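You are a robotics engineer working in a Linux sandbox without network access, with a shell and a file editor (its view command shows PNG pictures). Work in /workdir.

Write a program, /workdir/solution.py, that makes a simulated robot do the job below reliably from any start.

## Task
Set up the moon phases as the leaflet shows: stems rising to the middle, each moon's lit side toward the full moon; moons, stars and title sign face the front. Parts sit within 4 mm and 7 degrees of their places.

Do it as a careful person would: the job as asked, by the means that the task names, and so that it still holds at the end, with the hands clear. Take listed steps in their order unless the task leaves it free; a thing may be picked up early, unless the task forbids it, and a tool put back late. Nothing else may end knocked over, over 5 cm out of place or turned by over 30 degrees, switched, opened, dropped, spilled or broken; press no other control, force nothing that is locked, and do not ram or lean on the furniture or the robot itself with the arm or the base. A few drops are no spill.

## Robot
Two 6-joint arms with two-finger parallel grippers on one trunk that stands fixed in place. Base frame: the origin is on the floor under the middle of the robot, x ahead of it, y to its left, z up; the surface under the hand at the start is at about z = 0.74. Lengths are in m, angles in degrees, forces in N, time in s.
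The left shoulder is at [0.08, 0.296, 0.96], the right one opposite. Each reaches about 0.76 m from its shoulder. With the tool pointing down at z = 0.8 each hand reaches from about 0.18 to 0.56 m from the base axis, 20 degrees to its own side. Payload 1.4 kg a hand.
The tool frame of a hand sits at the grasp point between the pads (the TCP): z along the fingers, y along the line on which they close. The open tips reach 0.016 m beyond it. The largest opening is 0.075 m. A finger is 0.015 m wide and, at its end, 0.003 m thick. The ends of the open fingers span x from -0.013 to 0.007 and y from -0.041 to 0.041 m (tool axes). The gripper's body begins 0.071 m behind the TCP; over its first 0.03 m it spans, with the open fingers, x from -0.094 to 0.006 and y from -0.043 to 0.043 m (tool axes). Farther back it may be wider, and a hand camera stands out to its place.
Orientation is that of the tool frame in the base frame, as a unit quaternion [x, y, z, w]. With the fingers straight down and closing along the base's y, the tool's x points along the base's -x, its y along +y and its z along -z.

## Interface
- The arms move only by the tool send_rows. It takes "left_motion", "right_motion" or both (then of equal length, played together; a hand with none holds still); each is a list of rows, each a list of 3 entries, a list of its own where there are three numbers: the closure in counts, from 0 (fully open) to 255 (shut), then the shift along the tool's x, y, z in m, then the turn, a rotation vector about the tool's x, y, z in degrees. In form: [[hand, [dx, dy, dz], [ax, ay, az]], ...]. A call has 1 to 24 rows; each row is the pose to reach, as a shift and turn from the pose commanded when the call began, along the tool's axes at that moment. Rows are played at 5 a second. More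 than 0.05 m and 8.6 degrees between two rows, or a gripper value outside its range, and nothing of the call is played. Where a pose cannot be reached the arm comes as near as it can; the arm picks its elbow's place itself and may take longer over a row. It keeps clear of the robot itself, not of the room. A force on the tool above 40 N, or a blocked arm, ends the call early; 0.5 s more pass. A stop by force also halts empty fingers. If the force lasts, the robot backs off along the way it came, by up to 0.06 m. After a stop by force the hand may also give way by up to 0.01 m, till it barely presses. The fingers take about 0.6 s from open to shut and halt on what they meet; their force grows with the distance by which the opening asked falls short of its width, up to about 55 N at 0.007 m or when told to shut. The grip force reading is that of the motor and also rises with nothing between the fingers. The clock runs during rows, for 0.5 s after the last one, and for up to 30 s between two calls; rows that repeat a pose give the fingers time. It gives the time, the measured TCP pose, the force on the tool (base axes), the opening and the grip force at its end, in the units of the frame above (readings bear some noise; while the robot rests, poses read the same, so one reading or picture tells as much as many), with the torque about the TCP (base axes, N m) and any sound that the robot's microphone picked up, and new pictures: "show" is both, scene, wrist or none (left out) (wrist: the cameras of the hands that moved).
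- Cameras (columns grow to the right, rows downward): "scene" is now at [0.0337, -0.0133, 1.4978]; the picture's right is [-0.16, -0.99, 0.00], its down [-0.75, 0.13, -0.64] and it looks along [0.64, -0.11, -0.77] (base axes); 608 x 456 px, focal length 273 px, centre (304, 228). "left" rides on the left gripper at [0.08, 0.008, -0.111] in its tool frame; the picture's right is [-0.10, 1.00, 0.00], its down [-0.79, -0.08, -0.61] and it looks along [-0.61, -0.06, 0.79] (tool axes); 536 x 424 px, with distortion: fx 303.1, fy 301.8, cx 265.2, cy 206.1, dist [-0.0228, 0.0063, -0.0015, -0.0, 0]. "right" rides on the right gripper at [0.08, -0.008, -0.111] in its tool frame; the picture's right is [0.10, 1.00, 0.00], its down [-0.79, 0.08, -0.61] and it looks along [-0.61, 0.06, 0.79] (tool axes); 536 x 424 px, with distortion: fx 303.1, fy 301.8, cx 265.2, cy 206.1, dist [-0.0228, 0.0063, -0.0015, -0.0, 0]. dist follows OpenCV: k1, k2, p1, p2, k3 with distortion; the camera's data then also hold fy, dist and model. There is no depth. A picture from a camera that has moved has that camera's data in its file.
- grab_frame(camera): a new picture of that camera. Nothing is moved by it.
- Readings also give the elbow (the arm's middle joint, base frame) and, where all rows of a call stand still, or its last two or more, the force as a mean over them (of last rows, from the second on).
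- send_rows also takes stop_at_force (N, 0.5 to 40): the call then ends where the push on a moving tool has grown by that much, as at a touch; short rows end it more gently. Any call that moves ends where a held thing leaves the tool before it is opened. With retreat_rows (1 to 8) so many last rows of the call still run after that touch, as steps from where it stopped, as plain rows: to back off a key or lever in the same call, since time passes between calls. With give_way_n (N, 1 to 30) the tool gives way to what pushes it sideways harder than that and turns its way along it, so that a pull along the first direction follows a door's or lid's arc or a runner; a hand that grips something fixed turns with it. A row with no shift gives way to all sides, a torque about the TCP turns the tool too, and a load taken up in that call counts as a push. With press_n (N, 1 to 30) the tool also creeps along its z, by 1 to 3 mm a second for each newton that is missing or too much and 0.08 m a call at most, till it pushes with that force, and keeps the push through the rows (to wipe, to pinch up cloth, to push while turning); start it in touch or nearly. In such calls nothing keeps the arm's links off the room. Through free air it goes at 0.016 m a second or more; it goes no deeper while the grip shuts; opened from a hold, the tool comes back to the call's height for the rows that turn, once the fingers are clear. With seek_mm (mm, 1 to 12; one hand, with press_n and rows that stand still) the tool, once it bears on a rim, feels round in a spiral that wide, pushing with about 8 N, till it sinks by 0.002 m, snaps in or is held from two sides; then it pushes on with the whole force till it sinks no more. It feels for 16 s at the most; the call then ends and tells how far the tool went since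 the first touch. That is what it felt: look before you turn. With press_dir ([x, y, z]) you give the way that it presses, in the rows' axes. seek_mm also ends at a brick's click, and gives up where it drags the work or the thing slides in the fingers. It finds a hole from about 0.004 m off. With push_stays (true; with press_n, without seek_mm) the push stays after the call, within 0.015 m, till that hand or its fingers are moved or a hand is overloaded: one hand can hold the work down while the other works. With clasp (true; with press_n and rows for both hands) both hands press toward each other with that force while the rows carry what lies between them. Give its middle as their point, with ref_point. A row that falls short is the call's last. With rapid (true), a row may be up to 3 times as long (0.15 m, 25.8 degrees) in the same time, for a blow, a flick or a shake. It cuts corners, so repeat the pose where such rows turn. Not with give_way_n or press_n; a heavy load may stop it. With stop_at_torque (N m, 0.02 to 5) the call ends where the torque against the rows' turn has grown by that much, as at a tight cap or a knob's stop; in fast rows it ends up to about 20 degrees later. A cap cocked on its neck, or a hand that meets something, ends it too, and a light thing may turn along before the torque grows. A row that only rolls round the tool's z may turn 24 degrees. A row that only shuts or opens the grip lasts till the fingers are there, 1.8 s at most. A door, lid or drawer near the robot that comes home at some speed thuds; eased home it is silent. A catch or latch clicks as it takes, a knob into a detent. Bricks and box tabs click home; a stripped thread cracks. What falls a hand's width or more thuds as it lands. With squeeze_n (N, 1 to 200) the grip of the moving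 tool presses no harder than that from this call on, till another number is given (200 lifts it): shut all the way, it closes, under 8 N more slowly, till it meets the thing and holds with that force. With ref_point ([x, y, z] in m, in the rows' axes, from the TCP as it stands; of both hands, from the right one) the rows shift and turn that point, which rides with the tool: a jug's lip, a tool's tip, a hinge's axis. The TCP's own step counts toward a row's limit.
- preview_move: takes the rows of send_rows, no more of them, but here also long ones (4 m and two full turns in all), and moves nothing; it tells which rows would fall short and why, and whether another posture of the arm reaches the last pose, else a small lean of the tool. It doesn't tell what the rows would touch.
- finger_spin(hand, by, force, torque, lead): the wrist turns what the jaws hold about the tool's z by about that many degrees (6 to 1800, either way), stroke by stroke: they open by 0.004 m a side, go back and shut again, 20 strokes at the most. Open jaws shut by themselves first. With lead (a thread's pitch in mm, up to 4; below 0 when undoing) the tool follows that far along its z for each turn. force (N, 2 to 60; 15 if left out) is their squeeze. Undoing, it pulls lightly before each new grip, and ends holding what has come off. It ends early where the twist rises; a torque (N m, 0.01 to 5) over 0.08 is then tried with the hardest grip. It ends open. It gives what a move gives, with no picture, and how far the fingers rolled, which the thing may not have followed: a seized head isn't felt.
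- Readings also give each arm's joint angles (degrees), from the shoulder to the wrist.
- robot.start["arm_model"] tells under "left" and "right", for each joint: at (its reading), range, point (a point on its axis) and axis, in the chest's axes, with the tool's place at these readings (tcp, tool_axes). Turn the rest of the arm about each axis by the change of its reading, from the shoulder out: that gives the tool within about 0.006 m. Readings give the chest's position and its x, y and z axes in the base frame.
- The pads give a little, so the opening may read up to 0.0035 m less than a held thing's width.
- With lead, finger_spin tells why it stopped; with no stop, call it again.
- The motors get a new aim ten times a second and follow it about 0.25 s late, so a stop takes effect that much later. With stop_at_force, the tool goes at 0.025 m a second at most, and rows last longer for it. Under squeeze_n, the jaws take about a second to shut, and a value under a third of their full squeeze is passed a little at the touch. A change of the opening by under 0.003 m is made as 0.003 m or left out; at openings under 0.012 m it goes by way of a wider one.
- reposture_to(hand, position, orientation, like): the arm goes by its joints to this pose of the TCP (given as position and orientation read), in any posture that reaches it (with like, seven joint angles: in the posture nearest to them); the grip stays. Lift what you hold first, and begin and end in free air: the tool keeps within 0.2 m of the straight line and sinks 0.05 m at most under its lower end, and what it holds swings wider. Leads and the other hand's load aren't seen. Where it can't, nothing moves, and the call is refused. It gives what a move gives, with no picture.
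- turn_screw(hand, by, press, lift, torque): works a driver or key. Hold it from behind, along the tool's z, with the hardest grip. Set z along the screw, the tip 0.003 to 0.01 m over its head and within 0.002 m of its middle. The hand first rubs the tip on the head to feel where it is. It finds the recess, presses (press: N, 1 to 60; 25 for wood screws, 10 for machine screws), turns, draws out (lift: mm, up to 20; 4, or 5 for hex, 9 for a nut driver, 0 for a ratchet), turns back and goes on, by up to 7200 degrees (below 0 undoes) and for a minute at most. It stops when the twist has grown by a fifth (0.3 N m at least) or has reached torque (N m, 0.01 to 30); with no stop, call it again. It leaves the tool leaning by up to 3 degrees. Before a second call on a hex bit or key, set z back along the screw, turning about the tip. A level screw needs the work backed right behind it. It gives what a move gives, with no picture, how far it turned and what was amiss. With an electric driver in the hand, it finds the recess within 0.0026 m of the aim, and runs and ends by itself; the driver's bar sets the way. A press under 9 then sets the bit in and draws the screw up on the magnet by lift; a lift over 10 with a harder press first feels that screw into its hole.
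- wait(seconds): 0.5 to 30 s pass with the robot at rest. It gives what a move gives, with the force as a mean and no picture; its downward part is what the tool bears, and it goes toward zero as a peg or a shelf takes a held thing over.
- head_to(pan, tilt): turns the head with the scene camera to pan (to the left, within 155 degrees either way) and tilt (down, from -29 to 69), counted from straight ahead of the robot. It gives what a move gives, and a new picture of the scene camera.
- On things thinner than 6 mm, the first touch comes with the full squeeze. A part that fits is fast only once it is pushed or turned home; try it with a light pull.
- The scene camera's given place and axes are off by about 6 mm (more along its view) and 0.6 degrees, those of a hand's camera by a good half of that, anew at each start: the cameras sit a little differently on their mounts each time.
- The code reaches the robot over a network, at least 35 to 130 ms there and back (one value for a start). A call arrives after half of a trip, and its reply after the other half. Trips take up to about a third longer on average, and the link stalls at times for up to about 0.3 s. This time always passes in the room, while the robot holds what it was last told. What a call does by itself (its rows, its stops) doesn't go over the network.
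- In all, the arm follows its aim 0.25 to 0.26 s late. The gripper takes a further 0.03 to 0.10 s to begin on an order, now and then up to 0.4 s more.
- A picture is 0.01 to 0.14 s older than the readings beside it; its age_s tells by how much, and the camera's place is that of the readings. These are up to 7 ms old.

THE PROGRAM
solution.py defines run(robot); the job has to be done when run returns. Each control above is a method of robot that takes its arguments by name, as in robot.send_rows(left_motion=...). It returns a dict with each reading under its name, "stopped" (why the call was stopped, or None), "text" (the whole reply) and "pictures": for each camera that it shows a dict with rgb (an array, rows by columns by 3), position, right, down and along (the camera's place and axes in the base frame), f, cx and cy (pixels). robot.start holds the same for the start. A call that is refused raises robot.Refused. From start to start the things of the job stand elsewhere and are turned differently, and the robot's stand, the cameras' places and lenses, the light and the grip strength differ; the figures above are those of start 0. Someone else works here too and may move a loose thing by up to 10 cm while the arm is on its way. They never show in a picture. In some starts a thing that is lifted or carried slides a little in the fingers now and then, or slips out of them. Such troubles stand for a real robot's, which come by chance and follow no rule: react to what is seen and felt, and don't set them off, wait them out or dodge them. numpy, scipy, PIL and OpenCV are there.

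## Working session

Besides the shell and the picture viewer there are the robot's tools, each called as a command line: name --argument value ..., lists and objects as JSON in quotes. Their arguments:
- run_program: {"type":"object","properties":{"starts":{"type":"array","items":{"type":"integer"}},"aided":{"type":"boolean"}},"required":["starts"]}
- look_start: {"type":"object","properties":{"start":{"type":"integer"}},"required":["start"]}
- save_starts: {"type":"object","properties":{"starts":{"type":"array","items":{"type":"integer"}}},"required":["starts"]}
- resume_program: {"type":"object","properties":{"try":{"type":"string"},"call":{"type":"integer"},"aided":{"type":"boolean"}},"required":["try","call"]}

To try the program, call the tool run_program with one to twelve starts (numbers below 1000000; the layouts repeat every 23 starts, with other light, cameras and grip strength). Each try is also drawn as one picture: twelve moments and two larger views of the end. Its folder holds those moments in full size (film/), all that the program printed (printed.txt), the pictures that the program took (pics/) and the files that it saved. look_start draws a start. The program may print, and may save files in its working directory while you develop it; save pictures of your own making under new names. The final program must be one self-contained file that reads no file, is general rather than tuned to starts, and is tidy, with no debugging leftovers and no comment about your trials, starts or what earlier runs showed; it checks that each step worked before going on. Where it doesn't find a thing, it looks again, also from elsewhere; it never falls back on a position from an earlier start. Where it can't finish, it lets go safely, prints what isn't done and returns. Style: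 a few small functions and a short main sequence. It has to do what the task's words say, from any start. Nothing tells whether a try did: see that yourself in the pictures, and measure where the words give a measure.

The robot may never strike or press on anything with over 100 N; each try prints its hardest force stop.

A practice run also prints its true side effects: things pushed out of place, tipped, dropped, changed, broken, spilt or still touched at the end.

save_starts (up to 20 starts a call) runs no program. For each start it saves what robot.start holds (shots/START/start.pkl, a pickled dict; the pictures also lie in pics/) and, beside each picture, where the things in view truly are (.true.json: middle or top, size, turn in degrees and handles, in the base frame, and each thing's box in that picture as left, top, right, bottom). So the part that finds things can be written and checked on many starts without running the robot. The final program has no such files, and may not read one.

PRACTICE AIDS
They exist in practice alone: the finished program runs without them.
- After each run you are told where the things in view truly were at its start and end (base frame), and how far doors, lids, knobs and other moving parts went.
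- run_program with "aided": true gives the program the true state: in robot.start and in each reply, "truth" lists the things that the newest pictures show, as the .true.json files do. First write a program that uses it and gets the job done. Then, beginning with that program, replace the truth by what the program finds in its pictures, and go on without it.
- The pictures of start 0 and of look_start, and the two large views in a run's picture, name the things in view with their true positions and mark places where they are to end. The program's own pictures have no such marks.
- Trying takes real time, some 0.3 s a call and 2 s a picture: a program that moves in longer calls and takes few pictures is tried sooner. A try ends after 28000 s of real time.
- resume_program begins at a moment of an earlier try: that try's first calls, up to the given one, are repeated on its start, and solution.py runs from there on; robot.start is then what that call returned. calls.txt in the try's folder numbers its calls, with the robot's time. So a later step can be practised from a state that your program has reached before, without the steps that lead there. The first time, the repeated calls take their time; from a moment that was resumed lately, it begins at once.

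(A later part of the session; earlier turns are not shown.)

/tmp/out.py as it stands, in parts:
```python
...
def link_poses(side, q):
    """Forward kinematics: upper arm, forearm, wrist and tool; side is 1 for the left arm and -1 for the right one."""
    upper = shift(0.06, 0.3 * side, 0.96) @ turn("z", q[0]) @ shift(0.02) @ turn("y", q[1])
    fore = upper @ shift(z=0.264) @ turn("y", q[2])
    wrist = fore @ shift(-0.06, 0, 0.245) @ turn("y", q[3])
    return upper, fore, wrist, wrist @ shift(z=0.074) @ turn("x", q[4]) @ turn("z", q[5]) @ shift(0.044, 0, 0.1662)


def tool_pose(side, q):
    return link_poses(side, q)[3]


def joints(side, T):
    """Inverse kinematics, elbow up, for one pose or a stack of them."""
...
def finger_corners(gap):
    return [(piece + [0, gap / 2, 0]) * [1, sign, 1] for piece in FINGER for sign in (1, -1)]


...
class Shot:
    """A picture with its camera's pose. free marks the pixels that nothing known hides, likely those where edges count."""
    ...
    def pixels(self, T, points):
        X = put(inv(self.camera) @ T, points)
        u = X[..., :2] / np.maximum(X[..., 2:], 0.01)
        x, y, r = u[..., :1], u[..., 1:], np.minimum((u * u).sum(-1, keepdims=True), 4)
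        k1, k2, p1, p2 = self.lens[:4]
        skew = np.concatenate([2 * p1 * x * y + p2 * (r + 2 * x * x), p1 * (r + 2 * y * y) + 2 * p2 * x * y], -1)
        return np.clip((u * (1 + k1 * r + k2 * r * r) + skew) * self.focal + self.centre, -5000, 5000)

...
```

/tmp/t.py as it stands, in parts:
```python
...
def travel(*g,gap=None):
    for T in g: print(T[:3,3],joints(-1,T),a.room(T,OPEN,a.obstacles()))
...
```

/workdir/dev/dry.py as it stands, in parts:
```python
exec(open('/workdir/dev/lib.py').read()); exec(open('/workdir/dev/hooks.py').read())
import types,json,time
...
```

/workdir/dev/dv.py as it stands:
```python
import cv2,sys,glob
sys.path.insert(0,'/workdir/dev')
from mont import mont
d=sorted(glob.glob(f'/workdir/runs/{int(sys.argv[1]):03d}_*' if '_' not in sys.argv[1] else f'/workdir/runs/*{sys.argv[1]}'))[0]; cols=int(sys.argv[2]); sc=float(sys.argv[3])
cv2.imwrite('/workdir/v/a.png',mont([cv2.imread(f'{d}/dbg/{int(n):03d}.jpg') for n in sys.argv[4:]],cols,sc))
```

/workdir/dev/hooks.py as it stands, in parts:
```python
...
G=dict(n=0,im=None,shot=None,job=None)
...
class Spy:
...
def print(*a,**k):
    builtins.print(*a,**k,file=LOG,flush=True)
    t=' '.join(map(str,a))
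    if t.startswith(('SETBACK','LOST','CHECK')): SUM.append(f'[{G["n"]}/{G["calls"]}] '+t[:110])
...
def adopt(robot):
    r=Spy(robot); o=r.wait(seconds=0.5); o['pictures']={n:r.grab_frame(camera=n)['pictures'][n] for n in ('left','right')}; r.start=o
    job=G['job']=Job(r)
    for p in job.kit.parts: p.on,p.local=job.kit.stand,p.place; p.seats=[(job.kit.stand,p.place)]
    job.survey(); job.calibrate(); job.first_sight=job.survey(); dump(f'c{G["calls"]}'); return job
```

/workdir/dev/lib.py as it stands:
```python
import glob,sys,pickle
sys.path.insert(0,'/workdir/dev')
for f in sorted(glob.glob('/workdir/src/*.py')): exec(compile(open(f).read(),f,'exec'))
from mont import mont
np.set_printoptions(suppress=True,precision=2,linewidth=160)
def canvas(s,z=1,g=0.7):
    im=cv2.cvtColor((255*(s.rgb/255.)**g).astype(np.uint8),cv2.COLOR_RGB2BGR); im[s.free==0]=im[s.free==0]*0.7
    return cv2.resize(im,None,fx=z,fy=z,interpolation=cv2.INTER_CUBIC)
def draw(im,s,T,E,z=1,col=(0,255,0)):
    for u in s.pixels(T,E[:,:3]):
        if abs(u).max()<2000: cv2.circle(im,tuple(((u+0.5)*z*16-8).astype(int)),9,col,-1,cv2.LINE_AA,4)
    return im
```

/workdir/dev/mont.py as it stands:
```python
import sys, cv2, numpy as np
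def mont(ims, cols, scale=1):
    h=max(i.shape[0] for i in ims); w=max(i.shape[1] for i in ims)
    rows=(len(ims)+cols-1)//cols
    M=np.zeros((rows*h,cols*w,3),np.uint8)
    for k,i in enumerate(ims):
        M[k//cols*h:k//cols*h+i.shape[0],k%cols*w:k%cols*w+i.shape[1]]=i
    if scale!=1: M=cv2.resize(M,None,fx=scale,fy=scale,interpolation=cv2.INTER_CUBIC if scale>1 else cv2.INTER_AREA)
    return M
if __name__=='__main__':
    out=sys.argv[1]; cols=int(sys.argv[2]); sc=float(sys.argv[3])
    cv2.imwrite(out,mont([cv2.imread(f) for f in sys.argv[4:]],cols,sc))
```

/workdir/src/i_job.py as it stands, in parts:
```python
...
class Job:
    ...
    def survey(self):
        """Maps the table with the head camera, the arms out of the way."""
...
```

```bash
cd /workdir && grep -n "TEXT\|^push\|^retrieve\|SETBACK\|tight\|twist\|final full\|final gib" runs/054*/dbg/log.txt | cut -c1-175 | sed 's/  */ /g' | sed -n 8,75p; python dev/dv.py 054 4 0.4 8 10 18 20 21 28 30 40
```

```text
32:SETBACK the title sign is not where it was
41:push title sign left [288.17 -52.44 755.75] [ -0. -45. 0.] [-0. 0. -1.]
46:SETBACK the title sign is not where it was
47:TEXT 134 right hand out of reach, approached as far as the arm can: row 3 (row 3: joint 4 at its end (1 is at the shoulder); short by 0.011 m and 0.0 degrees)
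57:push title sign left [264.6 -57. 756.02] [ 22.5 -38.97 0. ] [-0. 0. -1.]
62:SETBACK the title sign is not where it was
63:TEXT 186 right hand out of reach, approached as far as the arm can: row 4 (row 4: joint 4 at its end (1 is at the shoulder); short by 0.01 m and 0.0 degrees)
73:push title sign right [ 276.79 -180.19 756.03] [11.65 43.47 0. ] [-0. 0. -1.]
78:TEXT 224 the right forearm leant on something, up to 11 N
79:TEXT 225 the right forearm leant on something, up to 9 N
80:SETBACK the title sign is not where it was
90:push title sign right [ 278.1 -180.5 755.94] [11.65 43.47 0. ] [-0. 0. -1.]
95:TEXT 265 the right forearm leant on something, up to 17 N
96:TEXT 266 the right forearm leant on something, up to 8 N
97:SETBACK the title sign is not where it was
98: tight way right -0.004 clear 0.000 at 0.0 arms 0.362 full moon in travel
108:push title sign right [ 277.67 -179.96 756.05] [11.65 43.47 0. ] [-0. 0. -1.]
113:TEXT 308 the right forearm leant on something, up to 11 N
114:TEXT 309 the right forearm leant on something, up to 9 N
115:SETBACK the title sign is not where it was
120: [74] l final full moon [ -0.1 0.3 0.2 -3.4 2.4 -174.8]
122: [74] l final gibbous moon [-0. -0.3 -0.1 -1. -0.4 1.5]
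124: [74] l final gibbous moon [-0.2 0.5 0. 1.3 0.4 -1.1]
146: twist full moon right 0.009 tilt 0 [-0. 0. 0.05] -5.201135605596164 -5.201135605596164 0.9492209604382265
165: twist half moon right 0.009 tilt 35 [-0. 0. 0.06] 0.32289552169140734 0.32289552169140734 0.7213078938647873
184: twist half moon left 0.009 tilt 30 [-0. 0. 0.06] -1.7482040370872767 -1.7482040370872767 0.753057551069903
199: twist crescent moon right 0.009 tilt 0 [ 0. -0. 0.06] -1.4604087854149839 -1.4604087854149839 0.7363266792895061
221:push title sign right [ 277.07 -180.5 756.1 ] [11.65 43.47 0. ] [-0. 0. -1.]
226:TEXT 454 the right forearm leant on something, up to 16 N
227:TEXT 455 the right forearm leant on something, up to 5 N
228:SETBACK the title sign is not where it was
237:push title sign right [ 273.68 -179.2 755.93] [11.65 43.47 0. ] [-0. 0. -1.]
242:TEXT 497 the right forearm leant on something, up to 10 N
243:TEXT 498 the right forearm leant on something, up to 10 N
244:SETBACK the title sign is not where it was
253:push title sign right [ 277.73 -180.33 756.03] [11.65 43.47 0. ] [-0. 0. -1.]
258:TEXT 540 the right forearm leant on something, up to 11 N
259:TEXT 541 the right forearm leant on something, up to 10 N
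260:SETBACK the title sign is not where it was
269:push title sign right [ 273.97 -179.24 755.83] [11.65 43.47 0. ] [-0. 0. -1.]
274:TEXT 585 the right forearm leant on something, up to 13 N
275:TEXT 586 the right forearm leant on something, up to 10 N
276:SETBACK the title sign is not where it was
285:push title sign left [277.76 -57.54 756.06] [ 11.65 -43.47 0. ] [-0. 0. -1.]
290:SETBACK the title sign is not where it was
291:TEXT 639 right hand out of reach, approached as far as the arm can: row 3 (row 3: joint 4 at its end (1 is at the shoulder); short by 0.004 m and 0.0 degrees)
301:push title sign right [ 278.42 -190.89 756.09] [11.65 43.47 0. ] [-0. 0. -1.]
306:SETBACK the title sign is not where it was
316:push title sign right [ 278.57 -185.91 755.8 ] [11.65 43.47 0. ] [-0. 0. -1.]
321:SETBACK the title sign is not where it was
326: [176] l final full moon [ -2.9 0.9 0.3 -2.5 0.9 -170.8]
328: [176] l final gibbous moon [ 0.7 -1.1 -0.5 -0.7 4.2 0.7]
330: [176] l final gibbous moon [ 0.4 0.4 -0.1 0.9 0.2 -2.9]
352: twist full moon right 0.009 tilt 0 [-0. 0. 0.05] -9.196153820291613 -9.196153820291613 0.9447820513107871
354:SETBACK the full moon is not where it was
363:retrieve full moon left False [-2.05 0. 52.64] [-0.39 -0.04 -0.92]
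400: twist gibbous moon right 0.009 tilt 30 [-0. 0. 0.06] -0.6481637721146853 -0.6481637721146853 0.7542798180309837
417: twist half moon right 0.009 tilt 0 [ 0. -0. 0.06] 1.3922997148798402 1.3922997148798402 0.766382840105227
433:TEXT 871 right hand out of reach, approached as far as the arm can: row 4 (row 4: joint 4 at its end (1 is at the shoulder); short by 0.007 m and 0.0 degrees)
434:SETBACK right arm: a pose is out of reach
435:TEXT 877 right hand out of reach, approached as far as the arm can: row 1 (row 1: joint 4 at its end (1 is at the shoulder); short by 0.005 m and 0.0 degrees)
437: twist crescent moon left 0.009 tilt 30 [-0. 0. 0.06] 1.3942093254129588 1.3942093254129588 0.753450878527319
459:push title sign right [ 278.83 -167.75 755.95] [11.65 43.47 0. ] [-0. 0. -1.]
463:TEXT 934 the right forearm leant on something, up to 4 N
464:TEXT 935 the right forearm leant on something, up to 4 N
465:TEXT 936 the right forearm leant on something, up to 4 N
466:TEXT 937 the right forearm leant on something, up to 5 N
468:TEXT 939 the right forearm leant on something, up to 14 N
```

View /workdir/v/a.png

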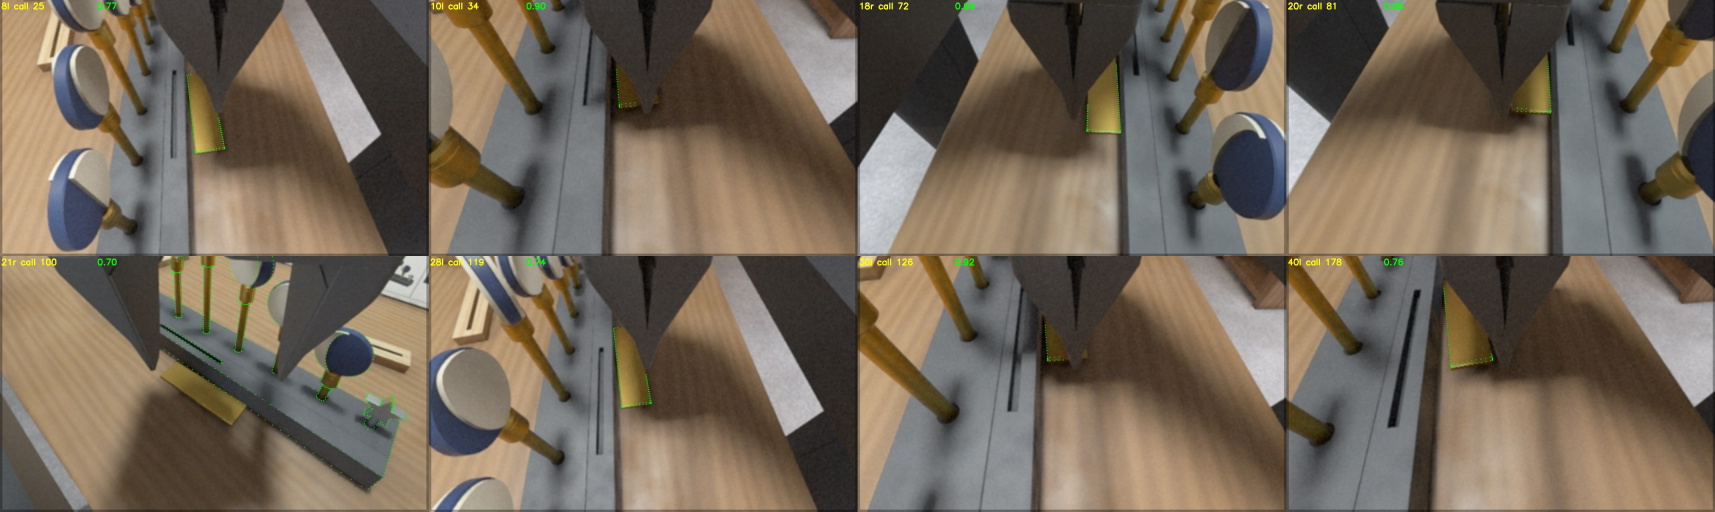

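```bash
cd /workdir && cat > solution.py <<'E'
exec(open('/workdir/dev/lib.py').read()); exec(open('/workdir/dev/hooks.py').read())
def run(robot):
    job=G['job']=Job(Spy(robot)); job.survey(); a=job.arms[1]; ims=[]
    robot.head_to(pan=0,tilt=45)
    for roll,gap in ((0,0),(90,0),(-90,OPEN)):
        T=tool_pose(-1,np.array([35,-10,110,-10,-60,roll])); a.travel(T,gap=gap); robot.wait(seconds=1)
        s=Shot(robot.grab_frame(camera='scene')['pictures']['scene']); im=canvas(s,3,0.5)
        for solid in BODY+finger_corners(a.opening):
            cv2.polylines(im,[cv2.convexHull((s.pixels(a.read,solid)*3+1).astype(np.int32))],True,(0,255,0),1)
        for M,balls in zip(link_poses(-1,joints(-1,a.read)),LINK_BALLS[:3]):
            for b in balls:
                c=put(inv(s.camera)@M,b[:3]); cv2.circle(im,tuple((s.pixels(M,b[None,:3])[0]*3).astype(int)),int(3*273*b[3]/c[2]),(0,0,255),1)
        c=(s.pixels(a.read,np.array([[0,0,-0.14]]))[0]*3).astype(int); ims.append(np.pad(im,((400,400),(400,400),(0,0)))[c[1]+150:c[1]+650,c[0]+80:c[0]+720]); builtins.print(a.read[:3,3])
    cv2.imwrite('/workdir/v/a.png',mont(ims,3,1))
E
```

```text
(no output)
```

run_program --starts '[0]' --aided true

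```text
start 0: the program ran to its end; ended at 31 s after 20 calls; force stops 0; side effects: none; picture: runs/055_start0/film.png
truly, at the start (base frame, m): slate stand middle [0.512, -0.054, 0.753], turned -82.0 degrees; shortest stem middle [0.482, -0.375, 0.769], turned 75.0 degrees; crescent moon middle [0.483, 0.268, 0.783], turned -63.0 degrees; short stem middle [0.559, -0.339, 0.78], turned 75.0 degrees; tall stem middle [0.593, -0.462, 0.791], turned 75.0 degrees; gibbous moon middle [0.398, 0.304, 0.783], turned -63.0 degrees; tallest stem middle [0.608, -0.409, 0.802], turned 75.0 degrees; full moon middle [0.505, 0.358, 0.783], turned -63.0 degrees; tall stem middle [0.531, -0.445, 0.791], turned 75.0 degrees; gibbous moon middle [0.541, 0.287, 0.783], turned 117.0 degrees; short stem middle [0.622, -0.356, 0.78], turned 75.0 degrees; half moon middle [0.434, 0.232, 0.783], turned 117.0 degrees; shortest stem middle [0.497, -0.322, 0.769], turned 75.0 degrees; crescent moon middle [0.447, 0.34, 0.783], turned -63.0 degrees; star pin middle [0.468, -0.428, 0.772], turned -105.0 degrees; star pin middle [0.545, -0.392, 0.772], turned -105.0 degrees
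truly, at the end (base frame, m): slate stand middle [0.512, -0.054, 0.753], turned -82.0 degrees; crescent moon middle [0.483, 0.268, 0.783], turned -63.0 degrees; half moon middle [0.555, 0.391, 0.783], turned -2.0 degrees; gibbous moon middle [0.398, 0.304, 0.783], turned -63.0 degrees; full moon middle [0.505, 0.358, 0.783], turned -63.0 degrees; gibbous moon middle [0.541, 0.287, 0.783], turned 117.0 degrees; half moon middle [0.434, 0.232, 0.783], turned 117.0 degrees; crescent moon middle [0.447, 0.34, 0.783], turned -63.0 degrees; title sign middle [0.325, -0.071, 0.76], turned -99.0 degrees; moon rack middle [0.494, 0.313, 0.752], turned -63.0 degrees
[0.29 0.04 1.19]
[0.25 0.03 1.24]
[0.33 0.04 1.24]
```

View /workdir/v/a.png

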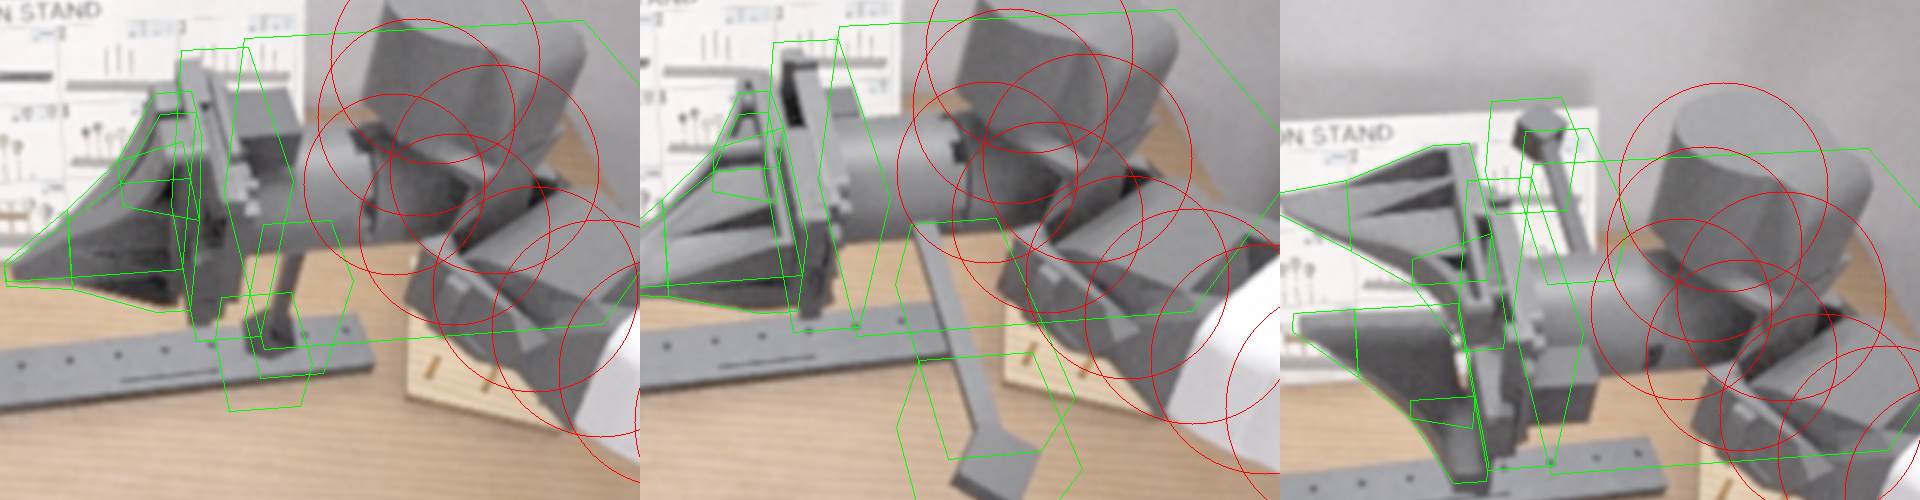

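```bash
cd /workdir && wc -l src/*.py && cat src/a_geom.py src/c_things.py
```

```text
   203 src/a_geom.py
   262 src/b_vision.py
   224 src/c_things.py
    95 src/d_survey.py
    94 src/d_tmoons.py
   254 src/e_arm.py
   101 src/f_plan.py
    73 src/f_route.py
   336 src/g_steps.py
   287 src/h_loose.py
   196 src/i_job.py
  2125 total
"""Sets up the moon-phase display: stems, moons, stars and title sign, in the order of the leaflet.

The head camera gives a map of the table. The hand cameras give exact poses by fitting edge models of the
things to their pictures. Every grip and every insertion is looked at, corrected and checked.
Poses are 4x4 matrices; a part's origin is its foot, z runs up, x along its width and -y to its front.
"""
import itertools
from contextlib import suppress

import cv2
import numpy as np
from numpy.linalg import inv, norm
from scipy.optimize import linear_sum_assignment
from scipy.sparse import coo_matrix
from scipy.sparse.csgraph import dijkstra
from scipy.spatial import ConvexHull
from scipy.spatial.distance import cdist
from scipy.spatial.transform import Rotation

TABLE = 0.74
OPEN = 0.075
SPARE = 0.008


class Setback(Exception):
    """A step did not work out; the caller may look again and retry."""


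class Blocked(Setback):
    """There is no room for a step as things stand; it may be tried again after others."""


class Missing(Setback):
    """A part is not where it was believed to be."""

    def __init__(self, part):
        super().__init__(f"the {part.name} is not where it was")
        self.part = part


# ---------------------------------------------------------------- poses

def shift(x=0.0, y=0.0, z=0.0):
    T = np.eye(4)
    T[:3, 3] = x, y, z
    return T


def turn(axis, degrees):
    i, j = {"x": (1, 2), "y": (2, 0), "z": (0, 1)}[axis]
    c, s = np.cos(np.radians(degrees)), np.sin(np.radians(degrees))
    T = np.eye(4)
    T[i, i], T[i, j], T[j, i], T[j, j] = c, -s, s, c
    return T


def pose(rotation, position):
    T = shift(*position)
    T[:3, :3] = rotation.as_matrix()
    return T


def upright(x, y, z, yaw):
    return shift(x, y, z) @ turn("z", yaw)


def hand(yaw, tilt):
    """Fingers down, then tilted forward, away from the camera, toward the heading yaw."""
    return turn("z", yaw) @ turn("y", 180 - tilt)


def put(T, points):
    return np.asarray(points) @ T[:3, :3].T + T[:3, 3]


def nudge(step):
    T = shift(*step[:3])
    T[:3, :3] = cv2.Rodrigues(np.array(step[3:], float))[0]
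    return T


def between(A, B):
    """Shift and rotation vector that lead from A to B, in the axes of A."""
    D = inv(A) @ B
    return np.r_[D[:3, 3], Rotation.from_matrix(D[:3, :3]).as_rotvec()]


def yaw_of(T):
    return np.degrees(np.arctan2(T[1, 0], T[0, 0]))


def lean_of(T):
    return np.degrees(np.arccos(np.clip(T[2, 2], -1, 1)))


def wrap(degrees, period=360):
    return (degrees + period / 2) % period - period / 2


def lattice(*axes):
    return np.stack(np.meshgrid(*axes, indexing="ij"), -1).reshape(-1, len(axes))


def span(low, high, step):
    return np.linspace(low, high, int(np.ceil(abs(high - low) / step - 1e-6)) + 1)


# ---------------------------------------------------------------- arm and gripper

JOINT_LOW = np.array([-145, -88, 14, -88, -88, -118])
JOINT_HIGH = np.array([145, 118, 165, 88, 88, 118])
WAY_LOW = np.array([-99, -35, 18, -84, -84, -114])
SIDLE = np.array([2, 0, 0, 0, 2, 2])


def link_poses(side, q):
    """Forward kinematics: upper arm, forearm, wrist and tool; side is 1 for the left arm and -1 for the right one."""
    upper = shift(0.06, 0.3 * side, 0.96) @ turn("z", q[0]) @ shift(0.02) @ turn("y", q[1])
    fore = upper @ shift(z=0.264) @ turn("y", q[2])
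    wrist = fore @ shift(-0.06, 0, 0.245) @ turn("y", q[3])
    return upper, fore, wrist, wrist @ shift(z=0.074) @ turn("x", q[4]) @ turn("z", q[5]) @ shift(0.044, 0, 0.1662)


def tool_pose(side, q):
    return link_poses(side, q)[3]


def joints(side, T):
    """Inverse kinematics, elbow up, for one pose or a stack of them."""
    R = T[..., :3, :3]
    wrist = T[..., :3, 3] - R @ [0.044, 0, 0.1662] - [0.06, 0.3 * side, 0.96]
    heading = np.arctan2(wrist[..., 1], wrist[..., 0])
    c, s, z = np.cos(heading), np.sin(heading), R[..., 2]
    pitch = np.arctan2(z[..., 0] * c + z[..., 1] * s, z[..., 2]) % (2 * np.pi)
    swing = np.arcsin(np.clip(z[..., 0] * s - z[..., 1] * c, -1, 1))
    axis = np.stack([np.cos(pitch) * c, np.cos(pitch) * s, -np.sin(pitch)], -1)
    roll = np.arctan2(-(R[..., 1] * axis).sum(-1), (R[..., 0] * axis).sum(-1))
    out = np.hypot(wrist[..., 0], wrist[..., 1]) - 0.02 - 0.074 * np.sin(pitch)
    high = wrist[..., 2] - 0.074 * np.cos(pitch)
    upper, fore = 0.264, np.hypot(0.245, 0.06)
    bend = np.arccos(np.clip((out ** 2 + high ** 2 - upper ** 2 - fore ** 2) / (2 * upper * fore), -1, 1))
    shoulder = np.arctan2(out, high) - np.arctan2(fore * np.sin(bend), upper + fore * np.cos(bend))
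    elbow = bend + np.arctan2(0.06, 0.245)
    return np.degrees(np.stack([heading, shoulder, elbow, pitch - shoulder - elbow, swing, roll], -1))


def prism(outline):
    """Corners of a finger piece, from (x, z, thickness) in mm."""
    return np.array([(x, y, z) for x, z, thick in outline for y in (0, thick)]) / 1000


FINGER = [prism([(7, 16, 3), (-4, 16, 3), (-33, -16, 8), (7, -16, 8)]),
          prism([(7, -16, 8), (-33, -16, 8), (-56, -40, 14), (7, -55, 25), (7, -71, 25), (-56, -71, 25)]),
          prism([(-56, -40, 14), (-94, -56, 14), (-94, -71, 14), (-56, -71, 25)])]
FINGER_OUTLINE = np.array([[(-6, -0.3, 13), (-36, 1.3, -19)], [(7, 2.4, 13), (7, 7.2, -14)],
                           [(7, 9.4, -19), (7, 19.9, -44)], [(7, 0.6, 13.1), (7, 2, 13.1)]]) / 1000
BODY = [lattice((-0.094, 0.006), (-0.043, 0.043), (-0.101, -0.071)),
        lattice((-0.094, 0.006), (-0.05, 0.05), (-0.26, -0.101)),
        lattice((0.064, 0.106), (-0.024, 0.024), (-0.14, -0.1)),
        lattice((0.0, 0.08), (-0.02, 0.02), (-0.15, -0.115))]


def faces_of(corners):
    return np.unique(ConvexHull(corners).equations.round(6), axis=0)


FINGER_FACES, BODY_FACES = [faces_of(piece) for piece in FINGER], [faces_of(piece) for piece in BODY]
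BODY_POINTS = np.vstack([lattice(*[span(a, b, 0.025) for a, b in zip(piece[0], piece[-1])]) for piece in BODY])


LINK_BALLS = [np.array([(0, 0, z, 0.048) for z in span(0.06, 0.264, 0.035)]),
              np.array([(-0.06, 0, z, 0.042) for z in span(0, 0.245, 0.03)] + [(-0.03, 0, 0.01, 0.055)]),
              np.array([(x, 0, z, 0.042) for x, z in ((0, 0.04), (0, 0.074), (-0.04, 0.074), (-0.07, 0.074), (-0.04, 0.035))]),
              np.c_[BODY_POINTS, np.zeros(len(BODY_POINTS))]]


def arm_gap(one, other):
    """The distance between two arms, each given by its side and its tool's pose, leaving out hand to hand."""
    balls = [[np.c_[put(M, link[:, :3]), link[:, 3]] for M, link in zip(link_poses(side, joints(side, T)), LINK_BALLS)]
             for side, T in (one, other)]
    pairs = [(np.vstack(a[:3]), np.vstack(b)) for a, b in (balls, balls[::-1])]
    return min((cdist(a[:, :3], b[:, :3]) - a[:, 3:] - b[:, 3]).min() for a, b in pairs)


def finger_corners(gap):
    return [(piece + [0, gap / 2, 0]) * [1, sign, 1] for piece in FINGER for sign in (1, -1)]


def clearance(T, gap, cloud, load=None):
    """Distance from the gripper at T, and from the corners of its load, to the table and to a point cloud."""
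    corners = np.vstack(finger_corners(gap) + BODY + ([] if load is None else [load]))
    room = min(put(T, corners)[:, 2].min() - TABLE, 0.05)
    P = put(inv(T), cloud)
    P = P[((P > corners.min(0) - 0.05) & (P < corners.max(0) + 0.05)).all(1)]
    if not len(P):
        return room
    folded = np.c_[P[:, 0], abs(P[:, 1]) - gap / 2, P[:, 2]]
    for points, solids in ((folded, FINGER_FACES), (P, BODY_FACES)):
        for faces in solids:
            room = min(room, (points @ faces[:, :3].T + faces[:, 3]).max(1).min())
    if load is not None:
        room = min(room, norm(P[:, None] - load[None], axis=2).min())
    return room


# ---------------------------------------------------------------- the things of the kit

class Thing:
    """Something that stands on the table, rests on another thing or rides in a hand."""
    lean = 0

    def __init__(self, name):
        self.name, self.on, self.local, self.stem = name, None, None, None
        self.passing, self.last_seen, self.seats, self.tried, self.failed = False, None, [], [], []

    def misgiving(self, arm, grip):
        """A penalty for a grip like one that has failed on this thing."""
        return 0.3 * sum(other is arm and norm(between(grip, used) * [100, 100, 100, 4, 4, 4]) < 1 for other, used in self.failed)

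    def lose(self):
        self.last_seen, self.on, self.local, self.passing = self.pose, None, None, False

    @property
    def pose(self):
        return self.local if self.on is None else self.on.pose @ self.local

    @property
    def known(self):
        return self.local is not None and getattr(self.on, "known", True)


class Board(Thing):
    """The stand, a rack or the slotted block; marks are the edges of its holes and slots."""

    def __init__(self, name, size, marks=()):
        super().__init__(name)
        self.size, self.marks = size, list(marks)
        self.points = lattice(*[span(-s / 2, s / 2, 0.008) for s in size[:2]], size[2:])

    def edges(self, eye):
        return np.vstack([box(eye, self.size)] + self.marks)


def cylinder(radius, low, high):
    return np.vstack([hole(0, 0, z, radius)[:, :3] for z in (low, high)])


def grips(width, heights, yaws, tilts, offsets=(0,)):
    """Ways to hold a part 10 mm behind the fingertips: the tool's pose in the part's frame, and the width."""
    return [(shift(x, 0, z) @ hand(yaw, tilt) @ shift(z=-0.006), width)
            for x, z, yaw, tilt in itertools.product(offsets, heights, yaws, tilts)]


def passing_grips(width, heights, yaws, depth, frame=np.eye(4)):
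    """Ways to take a lying part at one end with the very fingertips, only to pass it to the other hand."""
    tilts = [side * tilt for side in (1, -1) for tilt in range(60, 121, 10)]
    return [(frame @ T @ shift(z=depth - 0.01), width) for T, _ in grips(width, heights, yaws, tilts)]


class Stem(Thing):
    period, depth, play = 0, 0.018, [0.0003, 0.0003, 0.0003, 2, 2, 0.01]

    def __init__(self, length):
        super().__init__(f"{length * 1000:.0f} mm stem")
        self.length, self.middle = length, length / 2
        self.points = lattice((-0.003, 0.003), (-0.003, 0.003), span(0, length, 0.005))
        self.solids = [cylinder(0.004, 0, length)]
        self.cores = [faces_of(cylinder(0.0032, 0.001, length - 0.001))]
        heights = [z for z in (length - 0.012, length - 0.028, length - 0.044) if z > 0.035]
        self.grips = grips(0.008, heights, [0], range(15, 61, 5))
        self.passing_grips = passing_grips(0.008, np.arange(0.009, length / 2 - 0.012, 0.016), range(0, 360, 10), 0.004)

    def edges(self, eye, low=0.0):
        if isinstance(self.on, Arm) and not self.passing:
            return rod(eye, 0.004, low, max(low + 0.004, inv(self.local)[2, 3] - 0.012), foot=low == 0, step=0.002)
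        return rod(eye, 0.004, low, self.length, foot=low == 0, top=True)


class Star(Thing):
    period, depth, middle, play = 180, 0.018, 0.040, [0.0003, 0.0003, 0.0003, 2, 2, 5]

    def __init__(self):
        super().__init__("star")
        angles, radii = np.radians(90 + 36 * np.arange(10)), np.tile([0.0158, 0.007], 5)
        self.outline = np.c_[radii * np.cos(angles), np.zeros(10), self.middle + radii * np.sin(angles)]
        self.solids = [np.vstack([self.outline + [0, y, 0] for y in (-0.004, 0.004)]),
                       cylinder(0.004, 0, 0.03)]
        self.cores = [faces_of(np.vstack([self.outline[np.array([1, 3, 5, 7, 9, tip])] * 0.9 + [0, y, self.middle / 10]
                                          for y in (-0.0035, 0.0035)])) for tip in range(0, 10, 2)]
        self.cores.append(faces_of(cylinder(0.0032, 0.001, 0.03)))
        self.points = np.vstack([self.solids[0], lattice((-0.003, 0.003), (-0.003, 0.003), span(0, 0.03, 0.005))])
        self.grips = (grips(0.008, [self.middle + 0.002, self.middle + 0.007], (0, 180), range(0, 56, 5))
                      + grips(0.030, [self.middle + 0.005], (90, -90), range(15, 56, 5)))
        self.passing_grips = passing_grips(0.008, [0.008], range(0, 360, 10), 0.004)

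    def edges(self, eye, low=0.0):
        near = np.array([0, 0.004 * np.sign(eye[1]), 0])
        edges = [rod(eye, 0.004, low, 0.029, foot=low == 0)]
        after = np.roll(self.outline, -1, 0)
        facing = (np.cross([0, 1, 0], after - self.outline) * (eye - after)).sum(1) > 0
        for i, (a, b) in enumerate(zip(self.outline, after)):
            edges.append(line(a + near, b + near, 0.002))
            if facing[i]:
                edges.append(line(a - near, b - near, 0.002))
            if facing[i] or facing[i - 1]:
                edges.append(line(a - near, a + near, 0.0015))
        edges = np.vstack(edges)
        on_pin = (abs(edges[:, 0]) < 0.004) & (abs(edges[:, 2] - 0.0325) < 0.003)
        return unhidden(edges[~on_pin], eye, [(np.eye(4), faces) for faces in self.cores])


class Moon(Thing):
    """terminator is where the lit part begins, in radii along x: -1 for the full moon."""
    depth, middle, radius, play = 0.0125, 0.037, 0.022, [0.0015, 0.0015, 0.0003, 1.5, 2, 5]

    def __init__(self, name, terminator):
        super().__init__(name)
        self.terminator, self.period = terminator, 180 if terminator == -1 else 360
        rim = self.rim(np.arange(0, 360, 15), 0)[:, :3]
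        self.solids = [np.vstack([rim + [0, y, 0] for y in (-0.0045, 0.0045)]),
                       cylinder(0.007, 0, 0.016)]
        self.cores = [faces_of(np.vstack([self.rim(np.arange(0, 360, 20), y, 0.0212)[:, :3] for y in (-0.0026, 0.0026)])),
                      faces_of(cylinder(0.0062, 0.0005, 0.016))]
        inner = lattice(span(-0.012, 0.012, 0.008), (-0.0045, 0.0045), self.middle + span(-0.012, 0.012, 0.008))
        self.points = np.vstack(self.solids + [inner])
        self.grips = (grips(0.009, [self.middle + 0.01, self.middle + 0.017], (0, 180), range(0, 56, 5))
                      + grips(0.044, [self.middle], (90, -90), range(15, 56, 5)))
        self.passing_grips = passing_grips(0.014, [0.006], range(0, 360, 10), 0.007)

    def rim(self, degrees, y, radius=radius):
        return arc(np.array([0, y, self.middle]), radius, degrees, v=(0, 0, 1))

    def edges(self, eye, low=0.0):
        near, angles = np.sign(eye[1]), np.arange(-68, 249, 8)
        outward = np.c_[np.cos(np.radians(angles)), np.zeros(len(angles)), np.sin(np.radians(angles))]
        facing = outward @ (eye - [0, 0, self.middle]) > self.radius
        lit = (outward[:, 0] > 0) | (self.terminator == -1)
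        edges = [rod(eye, 0.007, 0, 0.012, foot=True, step=0.002), self.rim(angles[facing], -0.003 * near),
                 self.rim(angles[facing == lit], 0.003 * near), self.rim(angles[lit & ~facing], 0.0045 * near, 0.0215)]
        if self.terminator > -1 and abs(eye[1]) > 0.15 * norm(eye):
            edges.append(self.rim(span(-60, 60, 10), 0.0045 * near, 0.0215) * [self.terminator, 1, 1, self.terminator, 1, 1])
        return unhidden(np.vstack(edges), eye, [(np.eye(4), faces) for faces in self.cores])


class Sign(Thing):
    """It goes in leaning to the front, so that the gripper's body clears the moons."""
    lean = 12
    period, depth, middle, size, play = 360, 0.008, 0.014, (0.1, 0.004, 0.028), [0.001, 0.0005, 0.0003, 3, 0.2, 0.5]

    def __init__(self):
        super().__init__("title sign")
        self.points = lattice(span(-0.05, 0.05, 0.005), (-0.002, 0.002), (0, 0.014, 0.028))
        self.solids = [lattice((-0.05, 0.05), (-0.002, 0.002), (0, 0.028))]
        self.cores = [faces_of(lattice((-0.049, 0.049), (-0.0015, 0.0015), (0.001, 0.027)))]
        self.grips = grips(0.004, [0.027], (0, 180), range(0, 31, 5), (-0.02, 0, 0.02))
        self.passing_grips = passing_grips(0.028, (-0.04, 0.04), (90, -90), 0.002, shift(z=0.014) @ turn("y", 90))

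    def edges(self, eye, low=0.0):
        edges = box(eye, self.size, 0.003)
        return edges[edges[:, 2] >= low]


HOLE_Y, SLOT_Y, STAND_TOP = 0.010, -0.021, 0.026
STEMS = [(0.116, 0, (0, 1)), (0.094, 0.05, (1, 0)), (0.094, -0.05, (1, 1)), (0.072, 0.1, (-1, 0)),
         (0.072, -0.1, (-1, 1)), (0.05, 0.15, (0, -1)), (0.05, -0.15, (-1, -1))]
STARS = [(-0.195, (0, 0)), (0.195, (1, -1))]
MOONS = [("full moon", -1), ("gibbous moon", -0.5), ("half moon", 0), ("crescent moon", 0.5)]
# The robot's own plate and shoulders, and the room's door beside the table.
FIXTURES = [lattice((0.11, 0.135, 0.16), span(-0.42, 0.42, 0.015), (0.8, 0.85, 0.9)),
            lattice((0.11, 0.14), span(-0.15, 0.15, 0.015), (0.93, 0.96)),
            *[hole(0.06, y, z, 0.07)[:, :3] for y in (-0.3, 0.3) for z in span(0.92, 1.1, 0.03)],
            lattice(span(0.0, 0.24, 0.03), [-0.53], span(0.75, 1.3, 0.03))]


class Kit:
    """All things and where they are believed to be. A part's place is its goal in the stand's frame."""

    def __init__(self):
        slot = [line((-0.0505, SLOT_Y + y, STAND_TOP), (0.0505, SLOT_Y + y, STAND_TOP), 0.005) for y in (-0.0023, 0.0023)]
        slot += [line((x, SLOT_Y - 0.001, STAND_TOP), (x, SLOT_Y + 0.001, STAND_TOP), 0.0004) for x in (-0.0505, 0.0505)]
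        holes = [hole(x, HOLE_Y, STAND_TOP - 0.0015, 0.0043) for x in [s[1] for s in STEMS] + [s[0] for s in STARS]]
        self.stand = Board("stand", (0.43, 0.064, STAND_TOP), slot + holes)
        self.stem_rack = Board("stem rack", (0.15, 0.185, 0.018), [
            hole(x, y - 0.0025, 0.0172, 0.0046) for x, y in lattice((-0.055, 0, 0.055), (-0.065, 0, 0.065))])
        self.moon_rack = Board("moon rack", (0.15, 0.22, 0.014))
        self.block = Board("slotted block", (0.12, 0.032, 0.014))
        self.leaflet = Thing("leaflet")
        self.boards = [self.stand, self.stem_rack, self.moon_rack, self.block]
        self.stems, self.stars, self.moons, self.sign = [], [], [], Sign()
        for length, x, cell in STEMS:
            self.stems.append(self.racked(Stem(length), x, cell))
            moon = Moon(*MOONS[round(abs(x) / 0.05)])
            moon.stem = self.stems[-1]
            moon.place = moon.stem.place @ upright(0, 0, length - Moon.depth, 180 * (x > 0))
            self.moons.append(moon)
        self.stars = [self.racked(Star(), x, cell) for x, cell in STARS]
        self.sign.on, self.sign.local = self.block, shift(z=0.006)
        self.sign.place = shift(0, SLOT_Y, STAND_TOP - Sign.depth)
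        self.parts = self.stems + self.moons + self.stars + [self.sign]

    def racked(self, part, x, cell):
        part.on, part.local = self.stem_rack, shift(0.055 * cell[0], 0.065 * cell[1] - 0.0025, 0.004)
        part.place = shift(x, HOLE_Y, STAND_TOP - part.depth)
        return part

    def but(self, *parts):
        return [part for part in self.parts if part not in parts]

    def emptied(self, board):
        """Whether all the parts that began on a board have left it."""
        own = [part for part in self.parts if part.seats and part.seats[0][0] is board]
        return bool(own) and all(part.on is not board for part in own)

    def model(self, board):
        """Edge model of a board with the parts that are on it."""
        parts = [p for p in self.parts if p.on is board]
        cores = [(p.local, faces) for p in parts for faces in p.cores]

        def edges(eye):
            found = [moved(p.local, p.edges(put(inv(p.local), eye), board.size[2] - p.local[2, 3] + 0.002)) for p in parts]
            return unhidden(np.vstack([board.edges(eye)] + found), eye, cores)
        return edges

    def cloud(self, *skip):
        """Points on all that a hand must keep clear of."""
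        things = [t for t in self.boards + self.parts + [self.leaflet] if t not in skip and t.known]
        return np.vstack([put(t.pose, t.points) for t in things] + FIXTURES)
```

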